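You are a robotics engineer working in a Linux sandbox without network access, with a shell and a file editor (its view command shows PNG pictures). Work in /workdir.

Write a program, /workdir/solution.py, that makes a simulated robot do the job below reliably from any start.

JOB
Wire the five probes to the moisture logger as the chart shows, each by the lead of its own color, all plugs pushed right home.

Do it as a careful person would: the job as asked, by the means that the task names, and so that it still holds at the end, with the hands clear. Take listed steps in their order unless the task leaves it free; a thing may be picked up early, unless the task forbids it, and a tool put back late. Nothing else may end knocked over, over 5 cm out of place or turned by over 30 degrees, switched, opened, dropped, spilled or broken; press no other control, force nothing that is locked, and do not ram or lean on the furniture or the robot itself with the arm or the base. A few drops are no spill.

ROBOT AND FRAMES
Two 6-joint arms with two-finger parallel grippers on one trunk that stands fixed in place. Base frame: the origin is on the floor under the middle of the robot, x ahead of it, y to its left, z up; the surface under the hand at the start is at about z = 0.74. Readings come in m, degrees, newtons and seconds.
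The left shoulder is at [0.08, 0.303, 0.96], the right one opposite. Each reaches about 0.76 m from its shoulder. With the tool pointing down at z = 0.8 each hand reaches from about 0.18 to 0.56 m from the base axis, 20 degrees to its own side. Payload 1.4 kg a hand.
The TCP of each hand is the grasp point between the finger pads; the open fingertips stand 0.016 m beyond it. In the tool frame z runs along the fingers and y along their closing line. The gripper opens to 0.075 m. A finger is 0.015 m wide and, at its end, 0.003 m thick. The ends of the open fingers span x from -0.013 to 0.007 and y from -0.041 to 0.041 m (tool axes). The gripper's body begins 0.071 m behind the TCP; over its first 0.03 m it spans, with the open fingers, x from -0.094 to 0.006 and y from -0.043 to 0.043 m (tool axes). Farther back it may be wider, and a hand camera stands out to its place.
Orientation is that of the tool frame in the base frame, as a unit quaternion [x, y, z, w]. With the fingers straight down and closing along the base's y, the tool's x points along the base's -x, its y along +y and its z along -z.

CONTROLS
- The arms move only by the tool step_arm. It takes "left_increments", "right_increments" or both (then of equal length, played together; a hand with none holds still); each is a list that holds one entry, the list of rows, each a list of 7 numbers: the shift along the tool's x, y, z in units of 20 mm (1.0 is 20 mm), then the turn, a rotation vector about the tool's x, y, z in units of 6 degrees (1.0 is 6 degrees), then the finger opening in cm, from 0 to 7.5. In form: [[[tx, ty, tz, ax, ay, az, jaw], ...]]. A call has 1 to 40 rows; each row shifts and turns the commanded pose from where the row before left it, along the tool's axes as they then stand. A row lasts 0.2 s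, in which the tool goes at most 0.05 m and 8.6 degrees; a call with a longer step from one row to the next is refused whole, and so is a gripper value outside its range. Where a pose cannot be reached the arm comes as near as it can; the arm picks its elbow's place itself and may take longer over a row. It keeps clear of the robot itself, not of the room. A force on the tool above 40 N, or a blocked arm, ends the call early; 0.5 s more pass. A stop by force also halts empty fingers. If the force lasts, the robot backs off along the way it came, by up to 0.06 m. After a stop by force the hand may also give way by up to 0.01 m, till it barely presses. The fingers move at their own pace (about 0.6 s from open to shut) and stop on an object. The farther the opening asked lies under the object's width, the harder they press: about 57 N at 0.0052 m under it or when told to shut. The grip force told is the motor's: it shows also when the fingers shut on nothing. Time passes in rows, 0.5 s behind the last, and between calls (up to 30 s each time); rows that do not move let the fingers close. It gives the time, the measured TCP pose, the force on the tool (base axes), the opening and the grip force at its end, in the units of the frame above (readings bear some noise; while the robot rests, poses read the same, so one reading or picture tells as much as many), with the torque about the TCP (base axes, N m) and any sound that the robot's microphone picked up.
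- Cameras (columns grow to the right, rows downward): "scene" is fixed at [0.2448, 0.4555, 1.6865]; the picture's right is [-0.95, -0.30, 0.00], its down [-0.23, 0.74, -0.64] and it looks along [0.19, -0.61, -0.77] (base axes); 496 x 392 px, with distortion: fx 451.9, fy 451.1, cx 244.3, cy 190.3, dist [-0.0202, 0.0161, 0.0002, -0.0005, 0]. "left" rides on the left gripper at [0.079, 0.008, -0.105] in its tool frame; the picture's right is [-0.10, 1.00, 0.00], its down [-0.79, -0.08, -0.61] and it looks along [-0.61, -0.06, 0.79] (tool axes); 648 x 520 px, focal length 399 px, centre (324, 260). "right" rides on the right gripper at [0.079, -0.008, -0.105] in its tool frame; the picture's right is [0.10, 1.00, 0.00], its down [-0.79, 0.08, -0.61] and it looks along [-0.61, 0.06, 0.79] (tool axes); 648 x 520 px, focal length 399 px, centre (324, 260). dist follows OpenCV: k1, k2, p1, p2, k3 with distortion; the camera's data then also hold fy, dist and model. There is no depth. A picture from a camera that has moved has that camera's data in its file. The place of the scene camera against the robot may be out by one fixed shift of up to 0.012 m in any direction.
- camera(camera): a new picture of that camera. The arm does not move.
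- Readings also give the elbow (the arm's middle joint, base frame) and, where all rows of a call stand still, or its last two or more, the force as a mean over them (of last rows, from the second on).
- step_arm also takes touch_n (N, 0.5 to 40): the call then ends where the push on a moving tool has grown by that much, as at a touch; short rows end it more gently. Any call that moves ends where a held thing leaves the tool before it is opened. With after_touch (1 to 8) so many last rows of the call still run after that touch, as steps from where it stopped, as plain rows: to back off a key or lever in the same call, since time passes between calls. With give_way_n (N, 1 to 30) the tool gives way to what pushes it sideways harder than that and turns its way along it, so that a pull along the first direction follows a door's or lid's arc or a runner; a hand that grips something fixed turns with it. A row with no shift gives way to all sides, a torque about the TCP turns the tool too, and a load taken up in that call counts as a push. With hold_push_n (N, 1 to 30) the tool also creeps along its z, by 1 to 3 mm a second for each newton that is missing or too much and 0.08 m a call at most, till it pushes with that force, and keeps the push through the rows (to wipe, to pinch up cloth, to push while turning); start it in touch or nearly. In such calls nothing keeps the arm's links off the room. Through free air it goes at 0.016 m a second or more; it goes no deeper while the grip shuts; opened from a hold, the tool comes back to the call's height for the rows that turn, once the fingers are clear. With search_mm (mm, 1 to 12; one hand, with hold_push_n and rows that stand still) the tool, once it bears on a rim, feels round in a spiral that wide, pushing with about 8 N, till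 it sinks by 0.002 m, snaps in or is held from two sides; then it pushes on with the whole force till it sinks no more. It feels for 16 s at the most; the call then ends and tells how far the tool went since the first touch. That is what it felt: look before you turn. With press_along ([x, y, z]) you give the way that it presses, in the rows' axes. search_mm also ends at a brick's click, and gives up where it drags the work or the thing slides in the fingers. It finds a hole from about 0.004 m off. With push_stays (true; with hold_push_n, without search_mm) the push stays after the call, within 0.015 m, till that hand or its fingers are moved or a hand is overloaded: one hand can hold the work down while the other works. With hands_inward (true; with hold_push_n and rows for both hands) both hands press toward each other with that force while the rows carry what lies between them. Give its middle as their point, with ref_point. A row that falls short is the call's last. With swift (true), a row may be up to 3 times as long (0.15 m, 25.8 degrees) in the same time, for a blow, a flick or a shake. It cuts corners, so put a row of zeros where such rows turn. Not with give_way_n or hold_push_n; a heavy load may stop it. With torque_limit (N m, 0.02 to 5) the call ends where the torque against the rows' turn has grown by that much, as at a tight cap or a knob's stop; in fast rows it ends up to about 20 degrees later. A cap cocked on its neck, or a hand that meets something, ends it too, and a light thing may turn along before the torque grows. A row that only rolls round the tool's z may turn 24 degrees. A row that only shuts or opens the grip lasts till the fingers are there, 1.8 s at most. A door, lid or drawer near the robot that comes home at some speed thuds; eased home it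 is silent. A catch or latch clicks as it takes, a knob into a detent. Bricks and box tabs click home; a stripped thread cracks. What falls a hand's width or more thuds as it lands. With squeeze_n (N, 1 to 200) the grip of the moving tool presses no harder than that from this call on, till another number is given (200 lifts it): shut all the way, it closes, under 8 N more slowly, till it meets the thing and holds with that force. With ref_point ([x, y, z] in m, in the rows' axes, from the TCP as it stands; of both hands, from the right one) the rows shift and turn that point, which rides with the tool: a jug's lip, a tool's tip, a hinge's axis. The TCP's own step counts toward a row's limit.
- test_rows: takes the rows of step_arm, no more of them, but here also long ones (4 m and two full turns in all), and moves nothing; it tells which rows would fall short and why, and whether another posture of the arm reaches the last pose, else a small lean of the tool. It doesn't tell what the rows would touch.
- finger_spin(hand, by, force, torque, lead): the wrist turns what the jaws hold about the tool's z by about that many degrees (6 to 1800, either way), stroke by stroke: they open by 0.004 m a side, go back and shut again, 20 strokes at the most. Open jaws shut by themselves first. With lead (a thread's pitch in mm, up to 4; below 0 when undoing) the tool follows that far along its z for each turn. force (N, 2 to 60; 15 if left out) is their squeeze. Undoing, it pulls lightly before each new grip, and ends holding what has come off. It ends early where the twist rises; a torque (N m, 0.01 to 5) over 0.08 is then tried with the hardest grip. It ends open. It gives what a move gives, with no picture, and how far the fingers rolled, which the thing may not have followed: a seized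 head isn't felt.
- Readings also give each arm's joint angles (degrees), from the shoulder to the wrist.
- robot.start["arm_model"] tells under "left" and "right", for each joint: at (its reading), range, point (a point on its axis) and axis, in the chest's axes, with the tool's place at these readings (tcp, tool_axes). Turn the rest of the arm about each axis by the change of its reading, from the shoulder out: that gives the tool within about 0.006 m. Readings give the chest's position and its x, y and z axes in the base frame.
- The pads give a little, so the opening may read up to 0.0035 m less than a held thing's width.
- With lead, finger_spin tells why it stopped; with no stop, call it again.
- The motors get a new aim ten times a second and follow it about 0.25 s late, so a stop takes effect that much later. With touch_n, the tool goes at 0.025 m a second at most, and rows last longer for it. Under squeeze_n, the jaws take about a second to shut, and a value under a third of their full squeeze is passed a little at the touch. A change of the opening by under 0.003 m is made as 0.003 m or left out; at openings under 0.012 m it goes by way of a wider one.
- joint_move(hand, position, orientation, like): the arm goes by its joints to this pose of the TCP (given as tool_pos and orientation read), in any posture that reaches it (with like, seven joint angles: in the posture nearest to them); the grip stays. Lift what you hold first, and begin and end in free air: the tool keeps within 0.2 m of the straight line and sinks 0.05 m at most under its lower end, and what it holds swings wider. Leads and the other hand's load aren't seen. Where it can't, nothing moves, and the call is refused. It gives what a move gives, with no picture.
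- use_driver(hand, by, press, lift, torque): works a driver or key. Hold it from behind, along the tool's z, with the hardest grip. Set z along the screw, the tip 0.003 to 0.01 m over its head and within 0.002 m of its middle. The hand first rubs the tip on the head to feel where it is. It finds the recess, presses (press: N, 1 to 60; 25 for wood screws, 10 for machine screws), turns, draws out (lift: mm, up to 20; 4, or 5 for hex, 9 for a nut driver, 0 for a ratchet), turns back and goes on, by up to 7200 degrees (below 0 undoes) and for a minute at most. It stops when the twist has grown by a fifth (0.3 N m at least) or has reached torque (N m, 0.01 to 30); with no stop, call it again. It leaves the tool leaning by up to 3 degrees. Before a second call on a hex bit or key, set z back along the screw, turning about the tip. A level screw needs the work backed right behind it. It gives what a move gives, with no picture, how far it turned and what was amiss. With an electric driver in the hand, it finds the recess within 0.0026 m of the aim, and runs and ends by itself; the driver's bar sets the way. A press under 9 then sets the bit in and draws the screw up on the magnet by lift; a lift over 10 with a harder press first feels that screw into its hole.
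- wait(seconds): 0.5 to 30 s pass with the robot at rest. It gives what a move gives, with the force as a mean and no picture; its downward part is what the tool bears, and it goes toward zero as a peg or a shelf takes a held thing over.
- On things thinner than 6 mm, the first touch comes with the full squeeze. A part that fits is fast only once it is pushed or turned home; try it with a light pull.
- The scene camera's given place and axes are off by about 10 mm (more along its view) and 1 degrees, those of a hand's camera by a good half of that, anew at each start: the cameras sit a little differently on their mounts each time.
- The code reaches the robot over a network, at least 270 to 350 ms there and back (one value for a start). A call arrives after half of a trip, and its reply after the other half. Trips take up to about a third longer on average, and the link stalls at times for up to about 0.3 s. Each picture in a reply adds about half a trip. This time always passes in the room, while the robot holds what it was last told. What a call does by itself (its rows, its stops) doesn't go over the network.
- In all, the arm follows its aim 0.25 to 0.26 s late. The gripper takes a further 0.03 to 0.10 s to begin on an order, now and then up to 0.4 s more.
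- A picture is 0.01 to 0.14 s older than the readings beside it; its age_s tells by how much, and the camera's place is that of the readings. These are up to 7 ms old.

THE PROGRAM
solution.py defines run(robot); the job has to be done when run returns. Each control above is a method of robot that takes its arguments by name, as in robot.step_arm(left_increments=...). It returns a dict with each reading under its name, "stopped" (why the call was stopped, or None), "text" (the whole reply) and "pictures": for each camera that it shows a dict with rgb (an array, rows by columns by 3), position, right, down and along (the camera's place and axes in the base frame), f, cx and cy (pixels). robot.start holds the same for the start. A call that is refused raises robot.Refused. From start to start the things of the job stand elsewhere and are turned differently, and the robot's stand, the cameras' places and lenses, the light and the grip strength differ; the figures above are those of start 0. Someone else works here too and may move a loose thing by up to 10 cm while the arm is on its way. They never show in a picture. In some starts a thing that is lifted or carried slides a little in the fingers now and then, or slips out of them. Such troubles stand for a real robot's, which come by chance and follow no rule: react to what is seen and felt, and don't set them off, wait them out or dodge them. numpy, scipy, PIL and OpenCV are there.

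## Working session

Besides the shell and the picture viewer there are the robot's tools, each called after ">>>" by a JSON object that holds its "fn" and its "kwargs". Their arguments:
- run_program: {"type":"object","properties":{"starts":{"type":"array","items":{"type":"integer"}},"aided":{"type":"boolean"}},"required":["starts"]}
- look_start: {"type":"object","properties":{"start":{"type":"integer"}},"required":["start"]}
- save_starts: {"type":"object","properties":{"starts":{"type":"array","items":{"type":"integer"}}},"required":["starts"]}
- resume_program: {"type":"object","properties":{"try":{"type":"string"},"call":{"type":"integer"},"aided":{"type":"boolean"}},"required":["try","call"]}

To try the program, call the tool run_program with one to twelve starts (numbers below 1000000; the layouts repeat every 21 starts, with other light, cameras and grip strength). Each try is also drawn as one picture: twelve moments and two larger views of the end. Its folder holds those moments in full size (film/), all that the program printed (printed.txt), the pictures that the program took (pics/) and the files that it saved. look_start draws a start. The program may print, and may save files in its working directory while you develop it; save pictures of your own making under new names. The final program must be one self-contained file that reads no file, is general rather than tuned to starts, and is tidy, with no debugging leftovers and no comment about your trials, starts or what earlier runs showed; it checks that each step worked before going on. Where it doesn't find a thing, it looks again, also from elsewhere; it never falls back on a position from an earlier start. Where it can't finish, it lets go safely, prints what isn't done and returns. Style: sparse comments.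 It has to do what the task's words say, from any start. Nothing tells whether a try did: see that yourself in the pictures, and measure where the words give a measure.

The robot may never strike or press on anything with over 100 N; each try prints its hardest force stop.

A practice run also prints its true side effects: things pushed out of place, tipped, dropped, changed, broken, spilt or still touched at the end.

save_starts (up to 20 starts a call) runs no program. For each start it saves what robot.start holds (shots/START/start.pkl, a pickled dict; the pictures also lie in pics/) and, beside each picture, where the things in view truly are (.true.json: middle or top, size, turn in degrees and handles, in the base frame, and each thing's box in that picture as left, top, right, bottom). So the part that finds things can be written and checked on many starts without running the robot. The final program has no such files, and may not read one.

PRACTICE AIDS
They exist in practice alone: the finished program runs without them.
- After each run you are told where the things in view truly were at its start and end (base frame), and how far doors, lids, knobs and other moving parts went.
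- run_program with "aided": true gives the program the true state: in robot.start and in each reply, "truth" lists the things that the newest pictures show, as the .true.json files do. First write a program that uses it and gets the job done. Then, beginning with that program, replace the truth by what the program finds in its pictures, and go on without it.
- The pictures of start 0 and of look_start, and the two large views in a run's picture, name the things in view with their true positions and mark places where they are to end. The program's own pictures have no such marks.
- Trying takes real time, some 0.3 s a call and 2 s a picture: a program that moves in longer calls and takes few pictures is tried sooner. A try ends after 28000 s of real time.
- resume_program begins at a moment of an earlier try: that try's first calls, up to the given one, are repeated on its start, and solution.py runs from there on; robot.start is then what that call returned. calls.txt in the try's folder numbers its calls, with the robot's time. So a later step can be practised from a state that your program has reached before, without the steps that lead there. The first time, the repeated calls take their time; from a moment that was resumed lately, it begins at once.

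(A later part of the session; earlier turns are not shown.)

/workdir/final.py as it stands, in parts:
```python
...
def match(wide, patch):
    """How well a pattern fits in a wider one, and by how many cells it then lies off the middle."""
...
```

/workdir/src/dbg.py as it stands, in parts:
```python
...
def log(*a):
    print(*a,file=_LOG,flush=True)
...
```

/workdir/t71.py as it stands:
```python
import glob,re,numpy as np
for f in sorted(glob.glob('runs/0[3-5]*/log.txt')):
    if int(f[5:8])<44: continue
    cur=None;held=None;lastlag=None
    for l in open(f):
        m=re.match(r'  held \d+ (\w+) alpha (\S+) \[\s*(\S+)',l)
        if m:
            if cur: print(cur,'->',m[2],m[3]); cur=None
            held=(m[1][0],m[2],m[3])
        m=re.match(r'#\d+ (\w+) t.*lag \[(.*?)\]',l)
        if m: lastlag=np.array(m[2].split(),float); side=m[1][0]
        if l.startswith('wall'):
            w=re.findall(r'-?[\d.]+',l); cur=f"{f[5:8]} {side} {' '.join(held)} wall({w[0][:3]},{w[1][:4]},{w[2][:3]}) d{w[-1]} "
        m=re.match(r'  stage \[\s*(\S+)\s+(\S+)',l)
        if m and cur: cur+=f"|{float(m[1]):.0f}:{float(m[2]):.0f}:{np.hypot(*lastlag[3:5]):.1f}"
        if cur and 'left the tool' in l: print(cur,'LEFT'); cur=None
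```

```bash
cd /workdir; python3 dg.py 055_start121 | cut -c1-250; python3 t71.py | grep ^055
```

```text
== runs/055_start121
54 y (311,63>79)(358,57>81)v1 port:2.9 GR[-24,0,15][-4,4,-3][-3,2,-2] 68 W|10|12|16 21 HO 21 H.....ppp SEATED
119 y (428,24>57)v1 probe:15.3 GL[0,0,0] unseen[0,0,4][1,-1,4] put[374,40]
140 y (384,19>83)v1 probe:4.0 GR[-24,0,8][-1,3,-1][-1,-1,0] 78 W|10|13|19|25|29 28 29 H...pp SEATED
188 b (349,-467>116)(393,-444>121)v1 port:3.0 GR[12,0,15][-1,-3,0][0,-5,1] 68 W|10|12 31 W|10|4 15 HO 15 H...ppp SEATED
245 b (372,-467>-68)v1 probe:2.3 GR[24,0,15][-4,3,2][-3,0,2] 70 W|10|9|12|14 27 31 27 H...pp SEATED
296 g (581,-210>-86)(628,-210>89)v1 tr0.35 tr0.46 g (627,-214>89)(578,-213>87)v6 port:5.5 GR[12,-6,15][-1,8,0][-2,6,2] 68 W|10|13|16 22 HO 23 H...pppp SEATED
361 g (408,106>45)v1 probe:-1.0 GL[0,0,15][-1,-2,3][-1,1,3] 67 W|10|16|21 21 24 H..ppppppppppp STOP@409p SEATED
413 r (574,-292>84)(678,-370>52)v1 tr0.26 tr0.31 tr0.46 r (677,-372>52)(574,-293>86)v9 port:9.0 GR[0,-12,22][-3,2,2][-3,0,4] 61 W|10|5 28 HO 28 H...ppp SEATED
482 r (401,8>91)v1 probe:4.4 GR[-12,0,0][-3,1,0][-4,-2,0] 82 W|10|16|22|26 43 W|10|13|16 30 29 H...p SEATED
540 w (481,250>99)(528,258>98)v1 port:inf GL[0,0,0][2,2,5][3,-1,5] put[399,-41] HO
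564 w (401,-8>-37)v1 port:0.3 GR[0,0,15][-1,-1,-1][-1,-2,-2] 67 W|10|13|19 38 W|10|8 22 HO logger 23 H..ppp SEATED
619 w (371,30>108)v1 probe:-2.0 GR[0,0,15][-4,0,-2][-4,1,-2] 70 W|10|14|19 19 19 H...ppppp SEATED
055 r y 68.3 5.4 wall(380,-100,749) d0 |10:2:2.8|12:4:3.4|16:-4:2.4 -> 21.0 3.
055 r y 78.7 2.8 wall(380,-100,749) d0 |10:3:3.3|13:6:5.2|19:6:4.4|25:5:4.5|30:-2:4.6 -> 28.0 -0.9
055 r b 68.8 2.7 wall(364,-339,749) d0 |10:2:2.9|12:1:3.6 -> 31.3 1.1
055 r b 31.3 1.1 wall(364,-339,749) d2.6 |10:-6:1.8|4:-3:1.6 -> 15.0 -1.5
055 r b 70.3 1.5 wall(364,-339,749) d0 |10:-1:3.4|9:3:4.1|12:2:3.9|14:-2:3.8 -> 27.3 -1.
055 r g 68.6 3.6 wall(380,-100,749) d0 |10:4:3.0|14:3:3.6|17:-5:2.6 -> 22.0 -0.
055 l g 67.0 -0.3 wall(407,-101,749) d0 |10:6:4.8|16:6:4.2|22:-5:3.3 -> 21.0 -3.3
055 r r 61.0 5.1 wall(364,-339,749) d0 |10:-4:2.0|6:1:2.8 -> 28.0 3.6
055 r r 82.0 1.8 wall(380,-100,749) d0 |10:6:4.5|16:6:4.9|22:4:4.4|26:-2:4.5 -> 43.0 -1.2
055 r r 43.0 -1.2 wall(380,-100,749) d8.2 |10:4:3.5|14:2:4.2|16:1:3.3 -> 30.0 -4.5
055 r w 67.0 4.5 wall(380,-100,749) d0 |10:4:3.3|14:6:4.3|20:-2:3.0 -> 38.5 2.1
055 r w 38.5 2.1 wall(380,-100,749) d8.9 |10:-2:2.6|8:-1:2.6 -> 22.0 -1.2
055 r w 70.5 5.1 wall(377,-107,749) d0 |10:4:3.4|14:5:4.5|19:-6:2.7 -> 19.0 -0.6
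```

View /workdir/runs/055_start121/film.png

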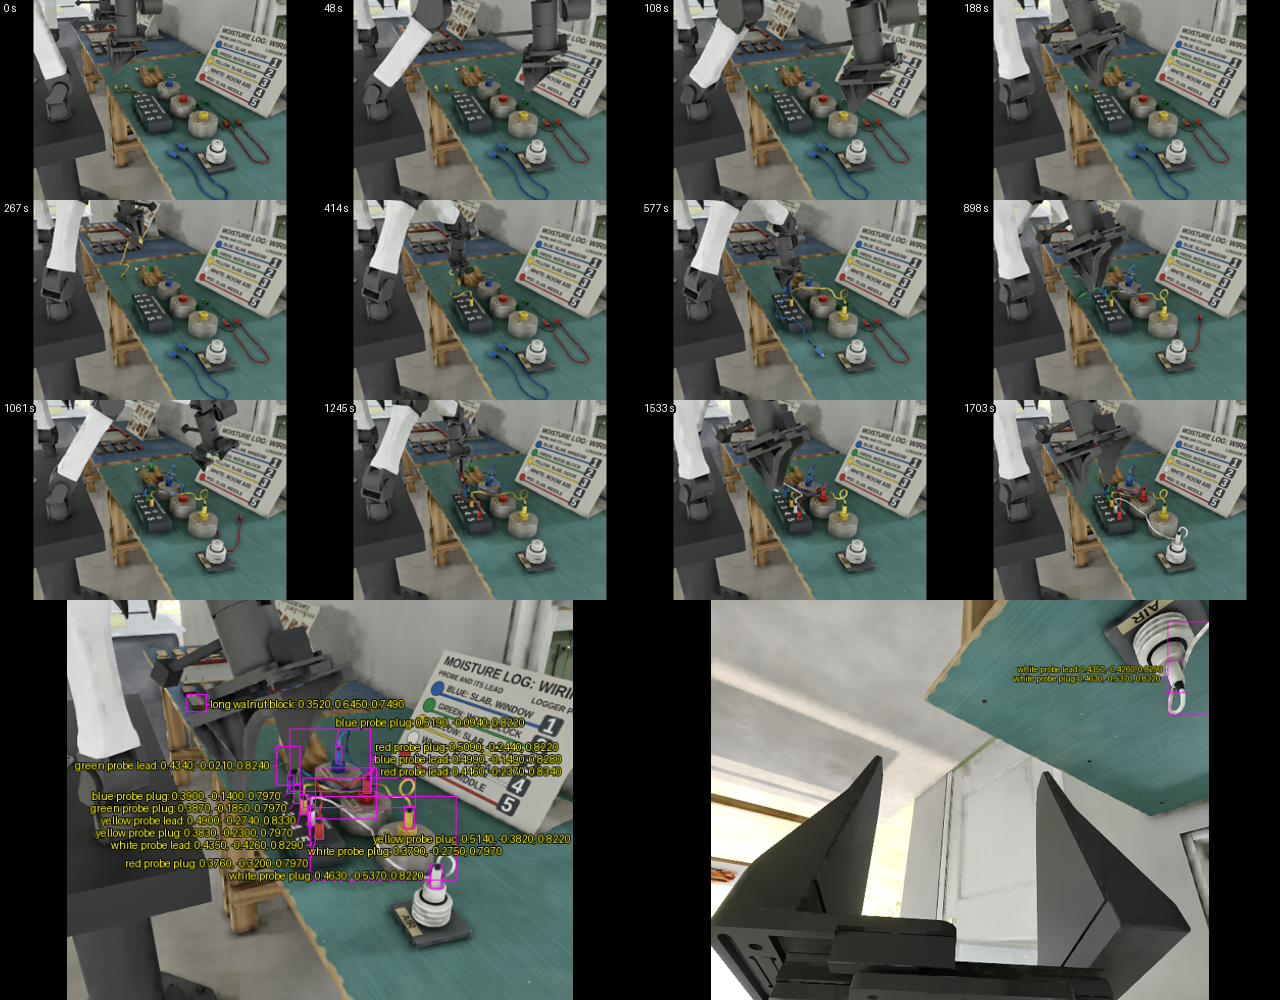

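>>> {"fn": "run_program", "kwargs": {"starts": [122]}}

```text
start 122: the program ran to its end; ended at 2808 s after 1113 calls; force stops 1, the hardest at 40 N; side effects: none; picture: runs/056_start122/film.png
truly, at the start (base frame, m): blue probe lead middle [0.382, -0.005, 0.743]; blue probe plug middle [0.33, 0.112, 0.746], turned 20.0 degrees; blue probe plug middle [0.377, 0.123, 0.746], turned 44.0 degrees; green probe lead middle [0.602, 0.272, 0.743]; green probe plug middle [0.61, 0.4, 0.746], turned 148.0 degrees; green probe plug middle [0.656, 0.388, 0.746], turned 157.0 degrees; yellow probe lead middle [0.328, 0.528, 0.743]; yellow probe plug middle [0.328, 0.656, 0.746], turned 18.0 degrees; yellow probe plug middle [0.375, 0.647, 0.746], turned 1.0 degrees; white probe lead middle [0.556, 0.631, 0.743]; white probe plug middle [0.523, 0.758, 0.746], turned 164.0 degrees; white probe plug middle [0.57, 0.749, 0.746], turned 161.0 degrees; red probe lead middle [0.59, -0.087, 0.743]; red probe plug middle [0.595, 0.041, 0.746], turned 26.0 degrees; red probe plug middle [0.642, 0.03, 0.746], turned 157.0 degrees; moisture logger middle [0.379, 0.293, 0.762], turned -87.0 degrees
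truly, at the end (base frame, m): blue probe lead middle [0.505, 0.41, 0.835]; blue probe plug middle [0.494, 0.417, 0.822], turned -25.0 degrees; blue probe plug middle [0.38, 0.399, 0.797], turned -35.0 degrees; green probe lead middle [0.464, 0.481, 0.829]; green probe plug middle [0.485, 0.62, 0.822], turned 2.0 degrees; green probe plug middle [0.383, 0.354, 0.797], turned -136.0 degrees; yellow probe lead middle [0.449, 0.201, 0.813]; yellow probe plug middle [0.386, 0.309, 0.797], turned -80.0 degrees; yellow probe plug middle [0.509, 0.132, 0.822], turned 46.0 degrees; white probe lead middle [0.463, 0.117, 0.836]; white probe plug middle [0.389, 0.264, 0.797], turned -19.0 degrees; white probe plug middle [0.474, -0.006, 0.822], turned -54.0 degrees; red probe lead middle [0.495, 0.244, 0.801]; red probe plug middle [0.513, 0.289, 0.822], turned 43.0 degrees; red probe plug middle [0.392, 0.219, 0.797], turned 111.0 degrees; oak test block middle [0.485, 0.62, 0.775], turned -82.0 degrees
```

```bash
cd /workdir; python3 dg.py 056_start122 | cut -c1-250; python3 t71.py | grep ^056; grep -n "stopped" runs/056_start122/log.txt | cut -c1-330
```

```text
== runs/056_start122
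51 b (323,107>101)(369,118>98)v1 port:0.4 GL[0,0,15][0,-2,1][0,-2,1] 71 W|10|15|18 19 HO 19 H....pppppppp SEATED
106 b (342,76>-106)v1 probe:0.4 GL[0,0,8][-3,2,2][-2,-1,2] 74? W|10|12|18|20 29 30 H...pppppp SEATED
155 y (327,657>78)(371,648>78)v1 port:6.4 GL[-36,0,15][-2,1,-1][-2,1,-1] 72 W|10|14|17 18 HO 19 H STOP@190...ppp SEATED
209 y (393,11>-74)v1 probe:10.8 GL[180,-8,0][-1,-1,-4] STOP@224[-2,5,-10] MISS
228 y (406,8>-70)v1 probe:inf GLn[180,-14,0][0,-3,0][1,-5,2][2,-4,2] put[355,32]
249 y (387,39>-86)v1 probe:3.2 GL[12,6,15][-3,0,0][-3,4,1] 71 W|10|14 STOP@271 FAILED put NONE
277 y (381,73>-148)v1 probe:2.3 GL[0,0,0][0,0,3][0,0,3] 86 W|10|14|20|23 51 W|10|15 44 W|10|16 27 26 H....ppp SEATED
348 g (606,396>75)(652,385>76)v1 tr0.4 g (650,383>73)(606,398>67)v3 port:11.7 GL[0,-8,24] ! replan 6.7[-3,0,-1][-3,-4,1] put[397,474] HO
376 g (393,500>-52)v1 port:0.2 GL[0,0,15][-1,0,1][-1,0,2] 70 W|10|16 23 HO 25 H....... 25 25 H...pppppp SEATED
482 g v1 probe:inf logger tr0.34 tr0.43 g (342,72>-129)v6 probe:-1.0 GL[0,0,8][-1,2,2][0,2,2] 74 W|10|14|20 37 W|10|9 24 24 H...ppp SEATED
549 r (588,34>74)(636,22>76)v1 tr0.46 r (587,35>81)(633,24>80)v3 port:inf GR[-162,8,-33][-2,-4,2][-4,-4,2] put[368,119] HO STOP@578 ! LOST
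581 r (570,-164>11)(576,-287>-13)v2 port:inf GR[180,0,-12][2,-3,8][2,-3,8] put[368,119] HO
605 r (370,97>76)(535,-164>-24)v1 port:0.8 GL[0,0,15][-1,0,1][-1,-1,1] 70 W|10|14|18 15 HO 16 H...pppppppppppppppp SEATED
671 r v1 probe:inf tr0.36 tr0.43 r (367,-65>-109)v6 probe:3.3 GL[0,6,15] unseen
691 r (365,-65>-109)v1 probe:2.8 GL[0,6,15] unseen[-2,-2,0][-3,2,1] 70 W|10|14|18 22 21 H...ppp SEATED
741 w (535,738>108)(513,757>81)v1 port:inf tr0.29 tr0.31 tr0.34 w (535,733>107)(513,750>89)v9 port:inf DRAG[590,545,742]
769 w v1 port:inf tr0.07 tr0.07 tr0.09 tr0.26 w (529,717>82)(547,704>89)v9 port:inf GLc[0,0,-36] unseen
798 w v2 port:inf tr0.06 tr0.09 tr0.1 tr0.25 tr0.3 w (528,719>81)(544,718>89)v9 port:inf GLc[-144,-15,24] unseen
835 w v1 port:inf tr0.06 tr0.06 tr0.08 tr0.19 tr0.38 w (545,707>90)(529,719>80)v9 port:inf GLc[180,15,24] ! replan inf
873 w v1 port:inf tr0.0 tr0.07 tr0.2 tr0.46 w (546,705>90)(528,717>83)v9 port:inf GLc[180,0,-36] unseen
903 w v1 port:inf tr0.07 tr0.07 tr0.33 w (546,705>90)(529,717>81)v9 port:inf GLc[0,0,-24][0,2,3][0,3,2] HO
946 w (428,-112>-61)(447,-111>-42)v1 port:inf GR[144,0,0][-1,1,6][0,1,6] put[368,119] HO
982 w (372,81>69)(559,-111>-13)v1 port:0.4 GL[0,0,15][-2,-1,0][-2,0,0] 70 W|10|14|20 54 W|10|11 27 HO logger 28 H- 27 H...pppp SEATED
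1045 w (383,-39>-117)v1 probe:2.4 GL[-12,6,15][-2,-2,0][-2,4,1] 71 W|10|13|15 18 19 H...pppp SEATED
056 l b 71.5 2.7 wall(379,173.,749) d0 |10:6:3.3|16:3:4.1|18:-3:3.0 -> 19.0 1.2
056 l b 74.0 3.6 wall(379,173.,749) d0 |10:2:3.2|12:6:4.8|18:2:4.2|21:0:4.2 -> 29.5 0.9
056 l y 72.6 2.6 wall(369,413.,749) d0 |10:4:3.1|14:4:4.2|18:-6:2.9 -> 18.0 -0.9
056 l y 71.6 2.4 wall(379,173.,749) d0 |10:5:3.2|15:6:4.7 LEFT
056 l y 86.0 1.8 wall(379,173.,749) d0 |10:4:3.3|14:6:5.4|20:3:4.6|23:-1:4.6 -> 51.0 0.9
056 l y 51.0 0.9 wall(379,173.,749) d11.5 |10:6:4.0|16:1:4.6 -> 44.0 0.3
056 l y 44.0 0.3 wall(369,413.,749) d0.0 |10:6:4.3|16:1:4.4 -> 27.0 -1.2
056 l g 70.5 2.4 wall(369,413.,749) d0 |10:6:4.0|16:1:3.4 -> 23.0 0.9
056 l g 74.0 2.1 wall(381,180.,749) d0 |10:5:3.5|15:6:5.5|21:0:4.6 -> 37.0 0.6
056 l g 37.0 0.6 wall(381,180.,749) d4.3 |10:-1:2.7|9:-1:2.9 -> 24.0 -1.5
056 l r 70.0 2.5 wall(381,180.,749) d0 |10:4:3.5|14:4:4.2|18:-6:2.6 -> 15.0 0.9
056 l r 70.0 6. wall(381,180.,749) d0 |10:5:3.5|15:3:4.0|18:-5:2.6 -> 22.0 4.5
056 l w 70.0 1.2 wall(381,180.,749) d0 |10:5:3.5|15:6:5.4|21:1:4.3 -> 54.0 0.3
056 l w 54.0 0.3 wall(381,180.,749) d10.5 |10:1:3.4|11:2:2.7 -> 27.0 -1.4
056 l w 71.1 4.5 wall(381,188.,749) d0 |10:3:2.9|13:2:3.6|15:-6:2.9 -> 18.0 2.7
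302:#190 left t 460.3 p [381.  296.8 823.9] lag [ 0.1  1.7  0.  -0.2 -0.1 -0. ] F [-0.9 -0.3  1.1] open 11.7 57.0 elbow 118.1 118.1 ['stopped in row 3 (left hand): the force on the tool passed its limit at 40 N (the readings are from after the stop); the commanded pose is now the measured one']
357:#224 left t 533.0 p [398.3   8.6 767.1] lag [-0.2  2.9  0.5 -0.5 -1.5  0.1] F [-0.5  1.1  1.7] open 0.0 43.6 elbow 73.2 73.3 ['stopped in row 1 (left hand): the held thing left the tool; the commanded pose is now the measured one']
433:#271 left t 630.9 p [383.  166.7 789.4] lag [-0.8 -1.1  0.9  1.3  3.  -0.8] F [-0.2  0.  -1.2] open 0.0 0.1 elbow 104.8 104.9 ['stopped in row 4 (left hand): the held thing left the tool; the commanded pose is now the measured one']
941:#578 right t 1317.9 p [ 528.8 -170.3 1111.7] lag [13.6  3.2 19.9 10.2 -3.2  1.8] F [2.1 0.9 2.6] open 0.0 44.2 elbow 46.7 46.6 ['heard: thud', 'stopped in row 20 (right hand): the held thing left the tool; the commanded pose is now the measured one']
```

View /workdir/runs/056_start122/film.png

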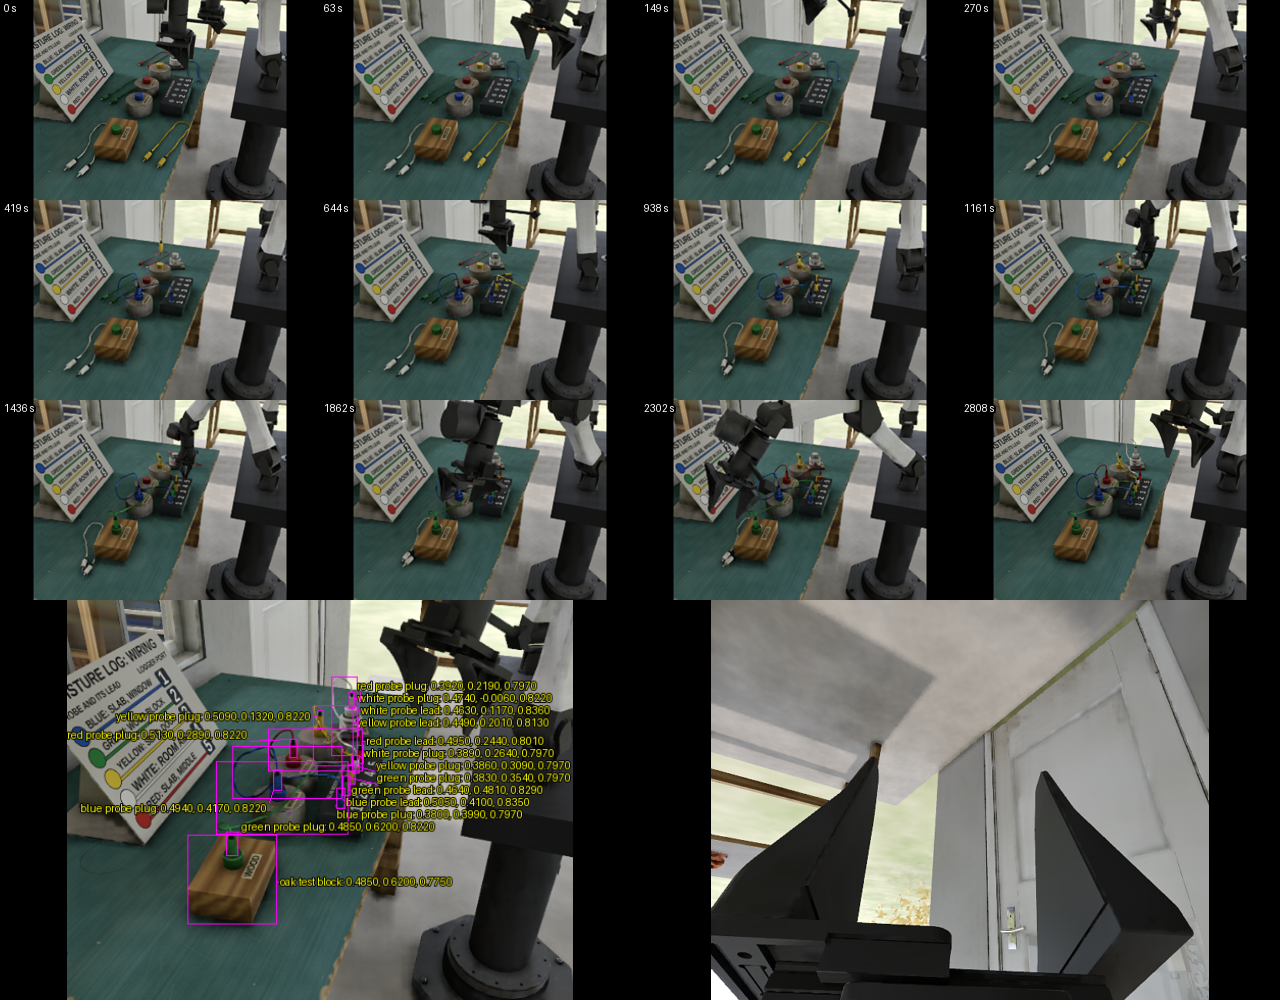

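```bash
cd /workdir; L=runs/056_start122/log.txt; sed -n 292,312p $L | cut -c1-200; echo; sed -n 915,945p $L | cut -c1-200; echo;  awk '/^CHECKPOINT 741/,/^CHECKPOINT 946/' $L | grep -v "^#\|lid" | cut -c1-200
```

```text
#183 left t 433.1 p [ 408.  -151.5 1384.9] lag [ 0.5 -1.3  0.9 -1.8 -0.4 -0.7] F [ 3.8 -6.5  6.4] open 11.7 57.1 elbow 47.2 47.3 
#184 left t 437.4 p [ 410.6 -150.  1180.4] lag [-0.1  0.6 -0.2  1.1 -0.3  0.7] F [ 1.  -3.8  3.4] open 11.7 57.1 elbow 49.3 49.6 
#185 left t 446.3 p [ 391.5  132.1 1021. ] lag [-0.4 -1.3  0.5  0.7 -0.5  0.7] F [ 5.3 -4.   2.8] open 11.9 56.8 elbow 79.4 79.6 
#186 left t 452.8 p [379.1 311.4 903.3] lag [-0.3  0.9  0.5 -0.3 -0.5  0.2] F [-0.6 -0.6  1.3] open 11.7 56.5 elbow 105.9 105.9 
#187 left t 456.4 p [375.5 297.4 845.2] lag [-0.2  0.6  0.8 -0.7 -0.8  0.7] F [-0.1 -0.5  2.1] open 11.7 57.2 elbow 118.7 118.8 
#188 pic left p [375.5 297.4 845.2]
  lid 188 0.8 [ 1.1 -1. ] share 0.51
  held 188 yellow alpha 19.0 [-0.9  0.8] score 9.3 
  hole 188 [-1.  -0.7  0. ] seat 1.3 roll -61.0 
#189 left t 458.9 p [383.9 293.8 830.9] lag [ 0.5  0.9 -0.9 -0.6  0.4  0.5] F [-6.4  1.   0.7] open 11.7 57.2 elbow 118.2 118.3 
#190 left t 460.3 p [381.  296.8 823.9] lag [ 0.1  1.7  0.  -0.2 -0.1 -0. ] F [-0.9 -0.3  1.1] open 11.7 57.0 elbow 118.1 118.1 ['stopped in row 3 (left hand): the force on the tool passed its limit a
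#192 left t 462.9 p [380.8 296.9 823.4] lag [-0.   1.6 -0.2 -0.  -0.1 -0. ] F [-5.7  0.1  4.1] open 11.7 56.8 elbow 118.1 118.2 
#193 pic left p [380.8 296.9 823.4]
  offset 193 [3.5 3.9] shift [0.6 1.4] tip [4.8 1.3 2. ] 5
#194 left t 464.9 p [382.6 296.4 827.9] lag [-0.1 -1.1 -0.  -0.2 -0.   0. ] F [ 3.1  1.4 -1.6] open 11.7 57.2 elbow 118.0 118.1 
  steer [10.1  7. ]
#195 left t 467.0 p [378.7 298.9 827. ] lag [-0.  -0.1 -0.2  0.7  0.4 -0.1] F [ 0.6  1.  -0.6] open 11.7 56.7 elbow 118.0 118.1 
  steer [ 1.4 -1.7]
#196 left t 469.1 p [376.6 298.6 826.9] lag [ 0.1  0.  -0.2  0.4 -0.5 -0. ] F [-1.5  0.2 -0.3] open 11.7 57.0 elbow 118.0 118.1 
  steer [-3.4 -0.5]
#197 left t 471.1 p [377.8 298.8 827.1] lag [-0.   0.1 -0.2 -0.7 -0.1 -0. ] F [0.  0.2 0.3] open 11.7 56.8 elbow 118.0 118.1 

grasp right 0.0065 [587.   35.  746.5] cost 5.6 [-162.    8.  -33.] 0.03584452591371534
#558 left t 1263.0 p [ 258.8  551.6 1050.5] lag [-0.3 -0.7  0.2 -0.5  0.4  0.9] F [3.1 5.2 3.7] open 75.0 0.1 elbow 89.3 89.3 
#559 left t 1265.4 p [ 208.3  559.  1048.8] lag [-0.1 -0.6  0.  -0.4  0.5  0.7] F [2.7 3.8 3.5] open 75.0 0.0 elbow 95.1 95.1 
#562 right t 1276.8 p [555.    5.5 828.3] lag [ 0.1  1.2  0.5 -1.5 -0.6 -0.7] F [0.  0.2 2. ] open 36.0 0.1 elbow 58.6 58.8 
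#563 right t 1278.2 p [556.5   7.  808. ] lag [ 0.   1.1  0.7 -1.1 -0.6 -0.7] F [0.8 1.1 2.3] open 36.0 0.1 elbow 60.8 60.8 
#564 pic right p [556.5   7.  808. ]
  seen 564 (array([-2.6,  6. ,  0. ]), array([22.7, 97.4]))
#565 right t 1280.6 p [569.4  31.9 781.3] lag [ 0.1  0.9 -0.2 -0.8  0.6  0.7] F [-11.6  -7.1   1.5] open 36.0 0.0 elbow 51.3 51.5 
#566 pic right p [569.4  31.9 781.3]
  seen 566 (array([-2.2, -6.9,  0. ]), array([28.9, 95.7]))
#567 right t 1282.5 p [571.3  24.8 771.9] lag [-0.4  0.9  1.4 -1.4  0.7  0.9] F [-3.1 -1.7  1.6] open 36.0 0.1 elbow 51.9 52.2 
#568 right t 1284.2 p [571.8  23.2 768.2] lag [-0.4  1.1  1.1 -1.2  0.1  0.6] F [-2.8 -1.2  2. ] open 36.0 0.0 elbow 52.6 52.6 
#569 right t 1286.0 p [578.7  32.1 758.4] lag [ 0.4  0.7  0.4 -0.2  0.6 -0.6] F [-9.  -6.8  1.8] open 36.0 0.0 elbow 46.5 46.6 
#570 right t 1287.5 p [582.2  28.9 758.6] lag [ 0.   0.8  0.4 -0.2  0.1 -0.1] F [-11.8  -7.4   1.8] open 36.0 0.2 elbow 46.0 46.0 
  off [-2.3 -3.7  2.1]
#571 right t 1290.2 p [583.   29.  758.9] lag [0.1 0.8 0.3 0.1 0.2 0.1] F [-12.7  -7.9   1.8] open 10.9 23.9 elbow 45.7 46.1 
#572 right t 1291.4 p [583.4  29.3 759.2] lag [ 0.1  0.8  0.3  0.2  0.1 -0.1] F [2.  2.2 1.8] open 10.4 49.0 elbow 45.4 46.1 
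  off3 [-3.5 -4.5  2.2]
#573 right t 1293.7 p [551.4   1.6 800. ] lag [-0.4 -1.6  0.1 -0.4 -0.4 -0.5] F [ 9.2  6.7 -2.2] open 10.4 49.4 elbow 65.2 65.4 
  holds True 0.0104
put down 6.8 (array([368.8, 119.7, 740. ]), array([-4.2, 99.9]))
hoist [368.8 119.7 740. ] [ 593.8 -195.8  740. ] 6.8 [25.8 40.9]
#574 right t 1302.8 p [ 550.3    8.5 1385.3] lag [ 0.3  0.5 -0.4 -1.8 -0.9 -0.6] F [-7.7 -6.1 -8.5] open 10.2 48.6 elbow 45.6 45.8 
#575 right t 1303.9 p [ 552.4    5.2 1385.4] lag [ 0.3  0.5 -0.4 -1.8 -0.9 -0.6] F [-7.1 -5.1 -7.8] open 10.2 48.3 elbow 45.6 45.8 
#576 right t 1308.6 p [ 632.6 -156.7 1381.6] lag [-0.2  0.7 -0.7 -1.4 -0.1 -0.3] F [-7.5 -1.5 -6.1] open 10.2 48.5 elbow 45.4 45.5 
#577 right t 1312.9 p [ 628.6 -152.9 1217.9] lag [-0.4  1.  -1.3  0.7 -0.6  0.6] F [-9.8 -1.7 -9.3] open 9.9 46.6 elbow 46.0 46.2 
#578 right t 1317.9 p [ 528.8 -170.3 1111.7] lag [13.6  3.2 19.9 10.2 -3.2  1.8] F [2.1 0.9 2.6] open 0.0 44.2 elbow 46.7 46.6 ['heard: thud', 'stopped in row 20 (right hand): the held thing left the 
! LOST
#580 right t 1320.7 p [ 530.7 -173.7 1112.1] lag [ 0.   0.3 -0.5  0.6 -0.   0.1] F [ 0.  -0.3  0.2] open 24.0 0.0 elbow 46.7 47.1 
#581 right t 1321.9 p [ 535.9 -172.4 1137.7] lag [ 0.1  1.6 -1.7  2.7 -0.   0.1] F [-7.6 -2.7 -7.4] open 24.0 0.0 elbow 33.6 33.6 
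CHECKPOINT 581

CHECKPOINT 741
located white [535.9 738.3 746.5][-31.2  95. ] [513.2 757.6 746.5][14.8 98.9] 1 views TRUE 
plan white port inf
  by plug left [513.2 757.6 746.5] 21.8 36.3
  traced white [745, 747, 749] 59 0.29
  traced white [745, 747, 749, 751, 753, 755] 107 0.31
  traced white [745, 747, 749, 751, 753, 755, 757, 759, 761] 138 0.34
located white [535.5 733.5 746.5][-30.7  95.2] [513.1 750.9 746.5][  0.6 100. ] 9 views TRUE 
plan white port inf
  by plug left [513.1 750.9 746.5] 40.8 55.3
  by cord left [570.3 560.1 742. ] 25.43 27.47 0.01
drag left [[590.7 545.9 742. ]
 [565.7 502.6 742. ]] 23.7 lean 30.0
CHECKPOINT 769
located white 1 views TRUE 
plan white port inf
  traced white [774, 776, 778] 23 0.07
  traced white [774, 776, 778, 780, 782, 784] 17 0.07
  traced white [774, 776, 778, 780, 782, 784, 786, 788, 790] 30 0.09
  traced white [780, 782, 784, 786, 788, 790, 792, 794, 796] 52 0.26
located white [529.6 717.7 746.5][12.7 99.2] [547.1 704.9 746.5][  0.4 100. ] 9 views TRUE 
plan white port inf
  by cord left [631.4 458.4 899.2] 13.72 27.47 0.08
grasp left 0.002 [631.4 458.4 899.2] cost 13.7 [ -0.   0. -36.] 0.022
  seen 799 None
CHECKPOINT 798
located white 2 views TRUE 
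plan white port inf
  traced white [805, 807, 809] 38 0.06
  traced white [805, 807, 809, 811, 813, 815] 15 0.09
  traced white [805, 807, 809, 811, 813, 815, 817, 819, 821] 33 0.1
  traced white [811, 813, 815, 817, 819, 821, 823, 825, 827] 59 0.25
  traced white [817, 819, 821, 823, 825, 827, 829, 831, 833] 94 0.3
located white [528.3 719.1 746.5][14.1 99. ] [544.1 718.2 746.5][  0.5 100. ] 9 views TRUE 
plan white port inf
  by cord left [676.6 375.6 830.5] 27.91 27.47 0.22
grasp left 0.002 [676.6 375.6 830.5] cost 27.9 [-144.  -15.   24.] 0.03445892078504897
  seen 836 None
CHECKPOINT 835
located white 1 views TRUE 
plan white port inf
  traced white [841, 843, 845] 7 0.06
  traced white [841, 843, 845, 847, 849, 851] 12 0.06
  traced white [841, 843, 845, 847, 849, 851, 853, 855, 857] 27 0.08
  traced white [847, 849, 851, 853, 855, 857, 859, 861, 863] 68 0.19
  traced white [853, 855, 857, 859, 861, 863, 865, 867, 869] 104 0.38
located white [545.9 707.5 746.5][ -1.1 100. ] [529.2 719.4 746.5][17.  98.5] 9 views TRUE 
plan white port inf
  by cord left [658.7 395.  839.9] 17.56 27.47 0.19
grasp left 0.002 [658.7 395.  839.9] cost 17.6 [180.  15.  24.] 0.022
  seen 872 (array([8.3, 6.5, 0. ]), array([-61.7,  78.7]))
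  seen 874 (array([12.6,  9.9,  0. ]), array([-61.7,  78.7]))
! replan inf
CHECKPOINT 873
located white 1 views TRUE 
plan white port inf
  traced white [879, 881, 883] 0 0.0
  traced white [879, 881, 883, 885, 887, 889] 18 0.07
  traced white [879, 881, 883, 885, 887, 889, 891, 893, 895] 87 0.2
  traced white [885, 887, 889, 891, 893, 895, 897, 899, 901] 106 0.46
located white [546.3 705.  746.5][ -0.8 100. ] [528.9 717.4 746.5][11.2 99.4] 9 views TRUE 
plan white port inf
  by cord left [626.9 468.5 863.4] 15.1 27.47 0.1
grasp left 0.002 [626.9 468.5 863.4] cost 15.1 [180.   0. -36.] 0.022
  seen 904 None
CHECKPOINT 903
located white 1 views TRUE 
plan white port inf
  traced white [908, 910, 912] 14 0.07
  traced white [908, 910, 912, 914, 916, 918] 21 0.07
  traced white [908, 910, 912, 914, 916, 918, 920, 922, 924] 116 0.33
located white [546.7 705.  746.5][ -0.4 100. ] [529.2 717.5 746.5][14. 99.] 9 views TRUE 
plan white port inf
  by cord left [568.5 502.4 742. ] 6.16 27.47 0.27
grasp left 0.002 [568.5 502.4 742. ] cost 6.2 [ -0.   0. -24.] 0.022
  seen 927 (array([ 0.2, -1. ,  0. ]), array([-97. , -24.1]))
  seen 929 (array([-0.2,  1. ,  0. ]), array([-97. , -24.1]))
  off [-0.1  2.3  2.6]
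  off3 [-0.4  2.6  2.5]
  holds True 0.0032
  pinched 937 {'blue': np.float64(0.0), 'green': np.float64(0.0), 'yellow': np.float64(0.0), 'white': np.float64(0.52), 'red': np.float64(0.0)}
hoist [383.8 120.3 740. ] [ 664.4 -125.3  740. ] 27.5 [-8.6 35.6]
CHECKPOINT 946
```

```bash
cd /workdir; cat > t73.py <<'EOF'
import glob,re
for f in sorted(glob.glob('runs/0[3-5]*/log.txt')):
    if int(f[5:8])<36: continue
    g=None;pend=None
    for l in open(f):
        if l.startswith('grasp'): g=l.strip()
        if l.startswith('  off3'): off=l.strip()
        m=re.match(r'  holds (\w+) (\S+)',l)
        if m and ' 0.0065 ' in g and float(m[2])<0.0115: pend=f'{f[5:17]} {m[1]} {m[2]} {g[g.rfind("["):g.rfind("]")]} {off}'; 
        if pend and ('LOST' in l or 'left the tool' in l): pend+=' LOST'
        if pend and l.startswith('CHECK'): print(pend); pend=None
EOF
python3 t73.py; cat runs/0[45]*/log.txt | grep "holds True" | awk '{print $3}' | sort | uniq -c
```

```text
051_start120 False 0.0 [-12.  -6.  -0. off3 [ 0.9  9.8 -3.7]
051_start120 True 0.0112 [ -0.  -8. -24. off3 [1.5 4.4 2.3]
052_start140 False 0.0 [180.  24. -12. off3 [-3.5 -3.3  5.7]
054_start118 True 0.0114 [-0.  0. 15. off3 [-0.5  6.   1.7]
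054_start118 True 0.0114 [  0. -16.  24. off3 [-3.7 -1.8  2.2]
054_start118 True 0.0114 [  0.  -8. -12. off3 [1.9 5.3 2.3]
054_start118 True 0.0114 [180.  16. -12. off3 [4.  8.3 6.6]
054_start118 True 0.0114 [-0.  0. 15. off3 [-4.5  3.4  0.5] LOST
056_start122 False 0.0 [180.  -8.   0. off3 [-1.9  4.7 -9.7]
056_start122 True 0.0104 [-162.    8.  -33. off3 [-3.5 -4.5  2.2] LOST LOST
      1 0.0019
      1 0.003
      3 0.0031
      2 0.0032
      6 0.0034
      1 0.0037
      1 0.0046
      1 0.0053
      1 0.0054
      1 0.006
      1 0.0061
      1 0.0062
      1 0.0104
      1 0.0112
      5 0.0114
     17 0.0115
     10 0.0116
     43 0.0117
     38 0.0118
     58 0.0119
      5 0.012
     13 0.0121
      2 0.0122
```

```bash
cd /workdir && ls && wc -l src/*.py && cat build.sh && cat param && cat strip.py
```

```text
build.sh
c3.py
dev.py
dg.py
e1.py
e2.py
e23.py
e24.py
e3.py
e4.py
e5.py
e6.py
e7.py
e8.py
ecommon.py
ed.py
final.py
hs.py
kin.py
lg.py
m1.py
mock.py
mont.py
mv.py
nv.py
obs.pkl
old
p1.py
param
pics
ps.py
pv.py
runs
sh.py
shots
solution.py
src
start0
strip.py
sv.py
t1.py
t10.py
t11.py
t12.py
t13.py
t14.py
t15.py
t16.py
t17.py
t18.py
t19.py
t2.out
t2.py
t20.py
t21.py
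t22.py
t23.py
t24.py
t25.py
t26.py
t27.py
t28.py
t29.py
t3.py
t30.py
t31.py
t32.py
t33.py
t34.py
t35.py
t36.py
t37.py
t38.py
t39.py
t4.py
t40.py
t41.py
t42.py
t43.py
t44.py
t44b.py
t45.py
t46.py
t47.py
t48.py
t49.py
t5.py
t50.py
t51.py
t52.py
t53.py
t54.py
t55.py
t56.py
t57.py
t58.py
t59.py
t6.py
t60.py
t61.py
t62.py
t63.py
t64.py
t65.py
t66.py
t67.py
t68.py
t69.py
t7.py
t70.py
t71.py
t72.py
t73.py
t8.py
t9.py
tr.py
v
   194 src/arm.py
   282 src/bench.py
   167 src/core.py
    78 src/dbg.py
    36 src/e20.py
    41 src/e21.py
    15 src/e25.py
    26 src/e27.py
    13 src/e28.py
    16 src/e30.py
    28 src/e31.py
   697 src/job.py
    89 src/motion0.py
   399 src/plan.py
   351 src/see.py
   129 src/view.py
  2561 total
#!/bin/bash
cd /workdir; cat src/core.py src/dbg.py src/view.py src/arm.py src/see.py src/bench.py src/plan.py src/job.py $@ | sed "s|^PARAM={}#PARAM|PARAM=$(cat param)|" > solution.py; python3 -c "import ast;ast.parse(open('solution.py').read())"
{'limit':1500}
import re,ast,sys
parts=['core','view','arm','see','bench','plan','job']
s=''.join(open(f'src/{p}.py').read() for p in parts)
out=[]
for l in s.split('\n'):
    t=l.strip()
    if t.startswith(('log(','trace(','checkpoint(','for arm in arms: log(')): continue
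    out.append(l)
s='\n'.join(out)
def rep(a,b):
    global s
    assert s.count(a)==1,(a,s.count(a))
    s=s.replace(a,b)
rep(' as refusal:',':')
rep('job = Job(Spy(robot)) if not RESUME else restore(robot)','job = Job(robot)')
rep('        if not job.bench.wiring:\n            job.survey()\n','        job.survey()\n')
rep('    finally:\n        dump(job)\n','')
rep('left = misses(fit.x)[len(prior):]','misses(fit.x)')
s=re.sub(r'\n{4,}','\n\n\n',s)
ast.parse(s)
open('final.py','w').write(s)
print(len(s.split('\n')),'lines')

tree=ast.parse(s)
for f in ast.walk(tree):
    if isinstance(f,ast.FunctionDef):
        st={n.id for n in ast.walk(f) if isinstance(n,ast.Name) and isinstance(n.ctx,ast.Store)}
        ld={n.id for n in ast.walk(f) if isinstance(n,ast.Name) and isinstance(n.ctx,ast.Load)}
        args={a.arg for a in f.args.args}
        u=(st|args)-ld-{'_','self'}
        if u: print('unused in',f.name,u)
names=[n.name for n in ast.walk(tree) if isinstance(n,(ast.FunctionDef,ast.ClassDef))]+[t.id for n in tree.body if isinstance(n,ast.Assign) for x in n.targets for t in ast.walk(x) if isinstance(t,ast.Name)]
for n in set(names):
    if len(re.findall(r'\b'+n+r'\b',s))<2: print('unused name',n)
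print('longest line',max(map(len,s.split('\n'))))
```

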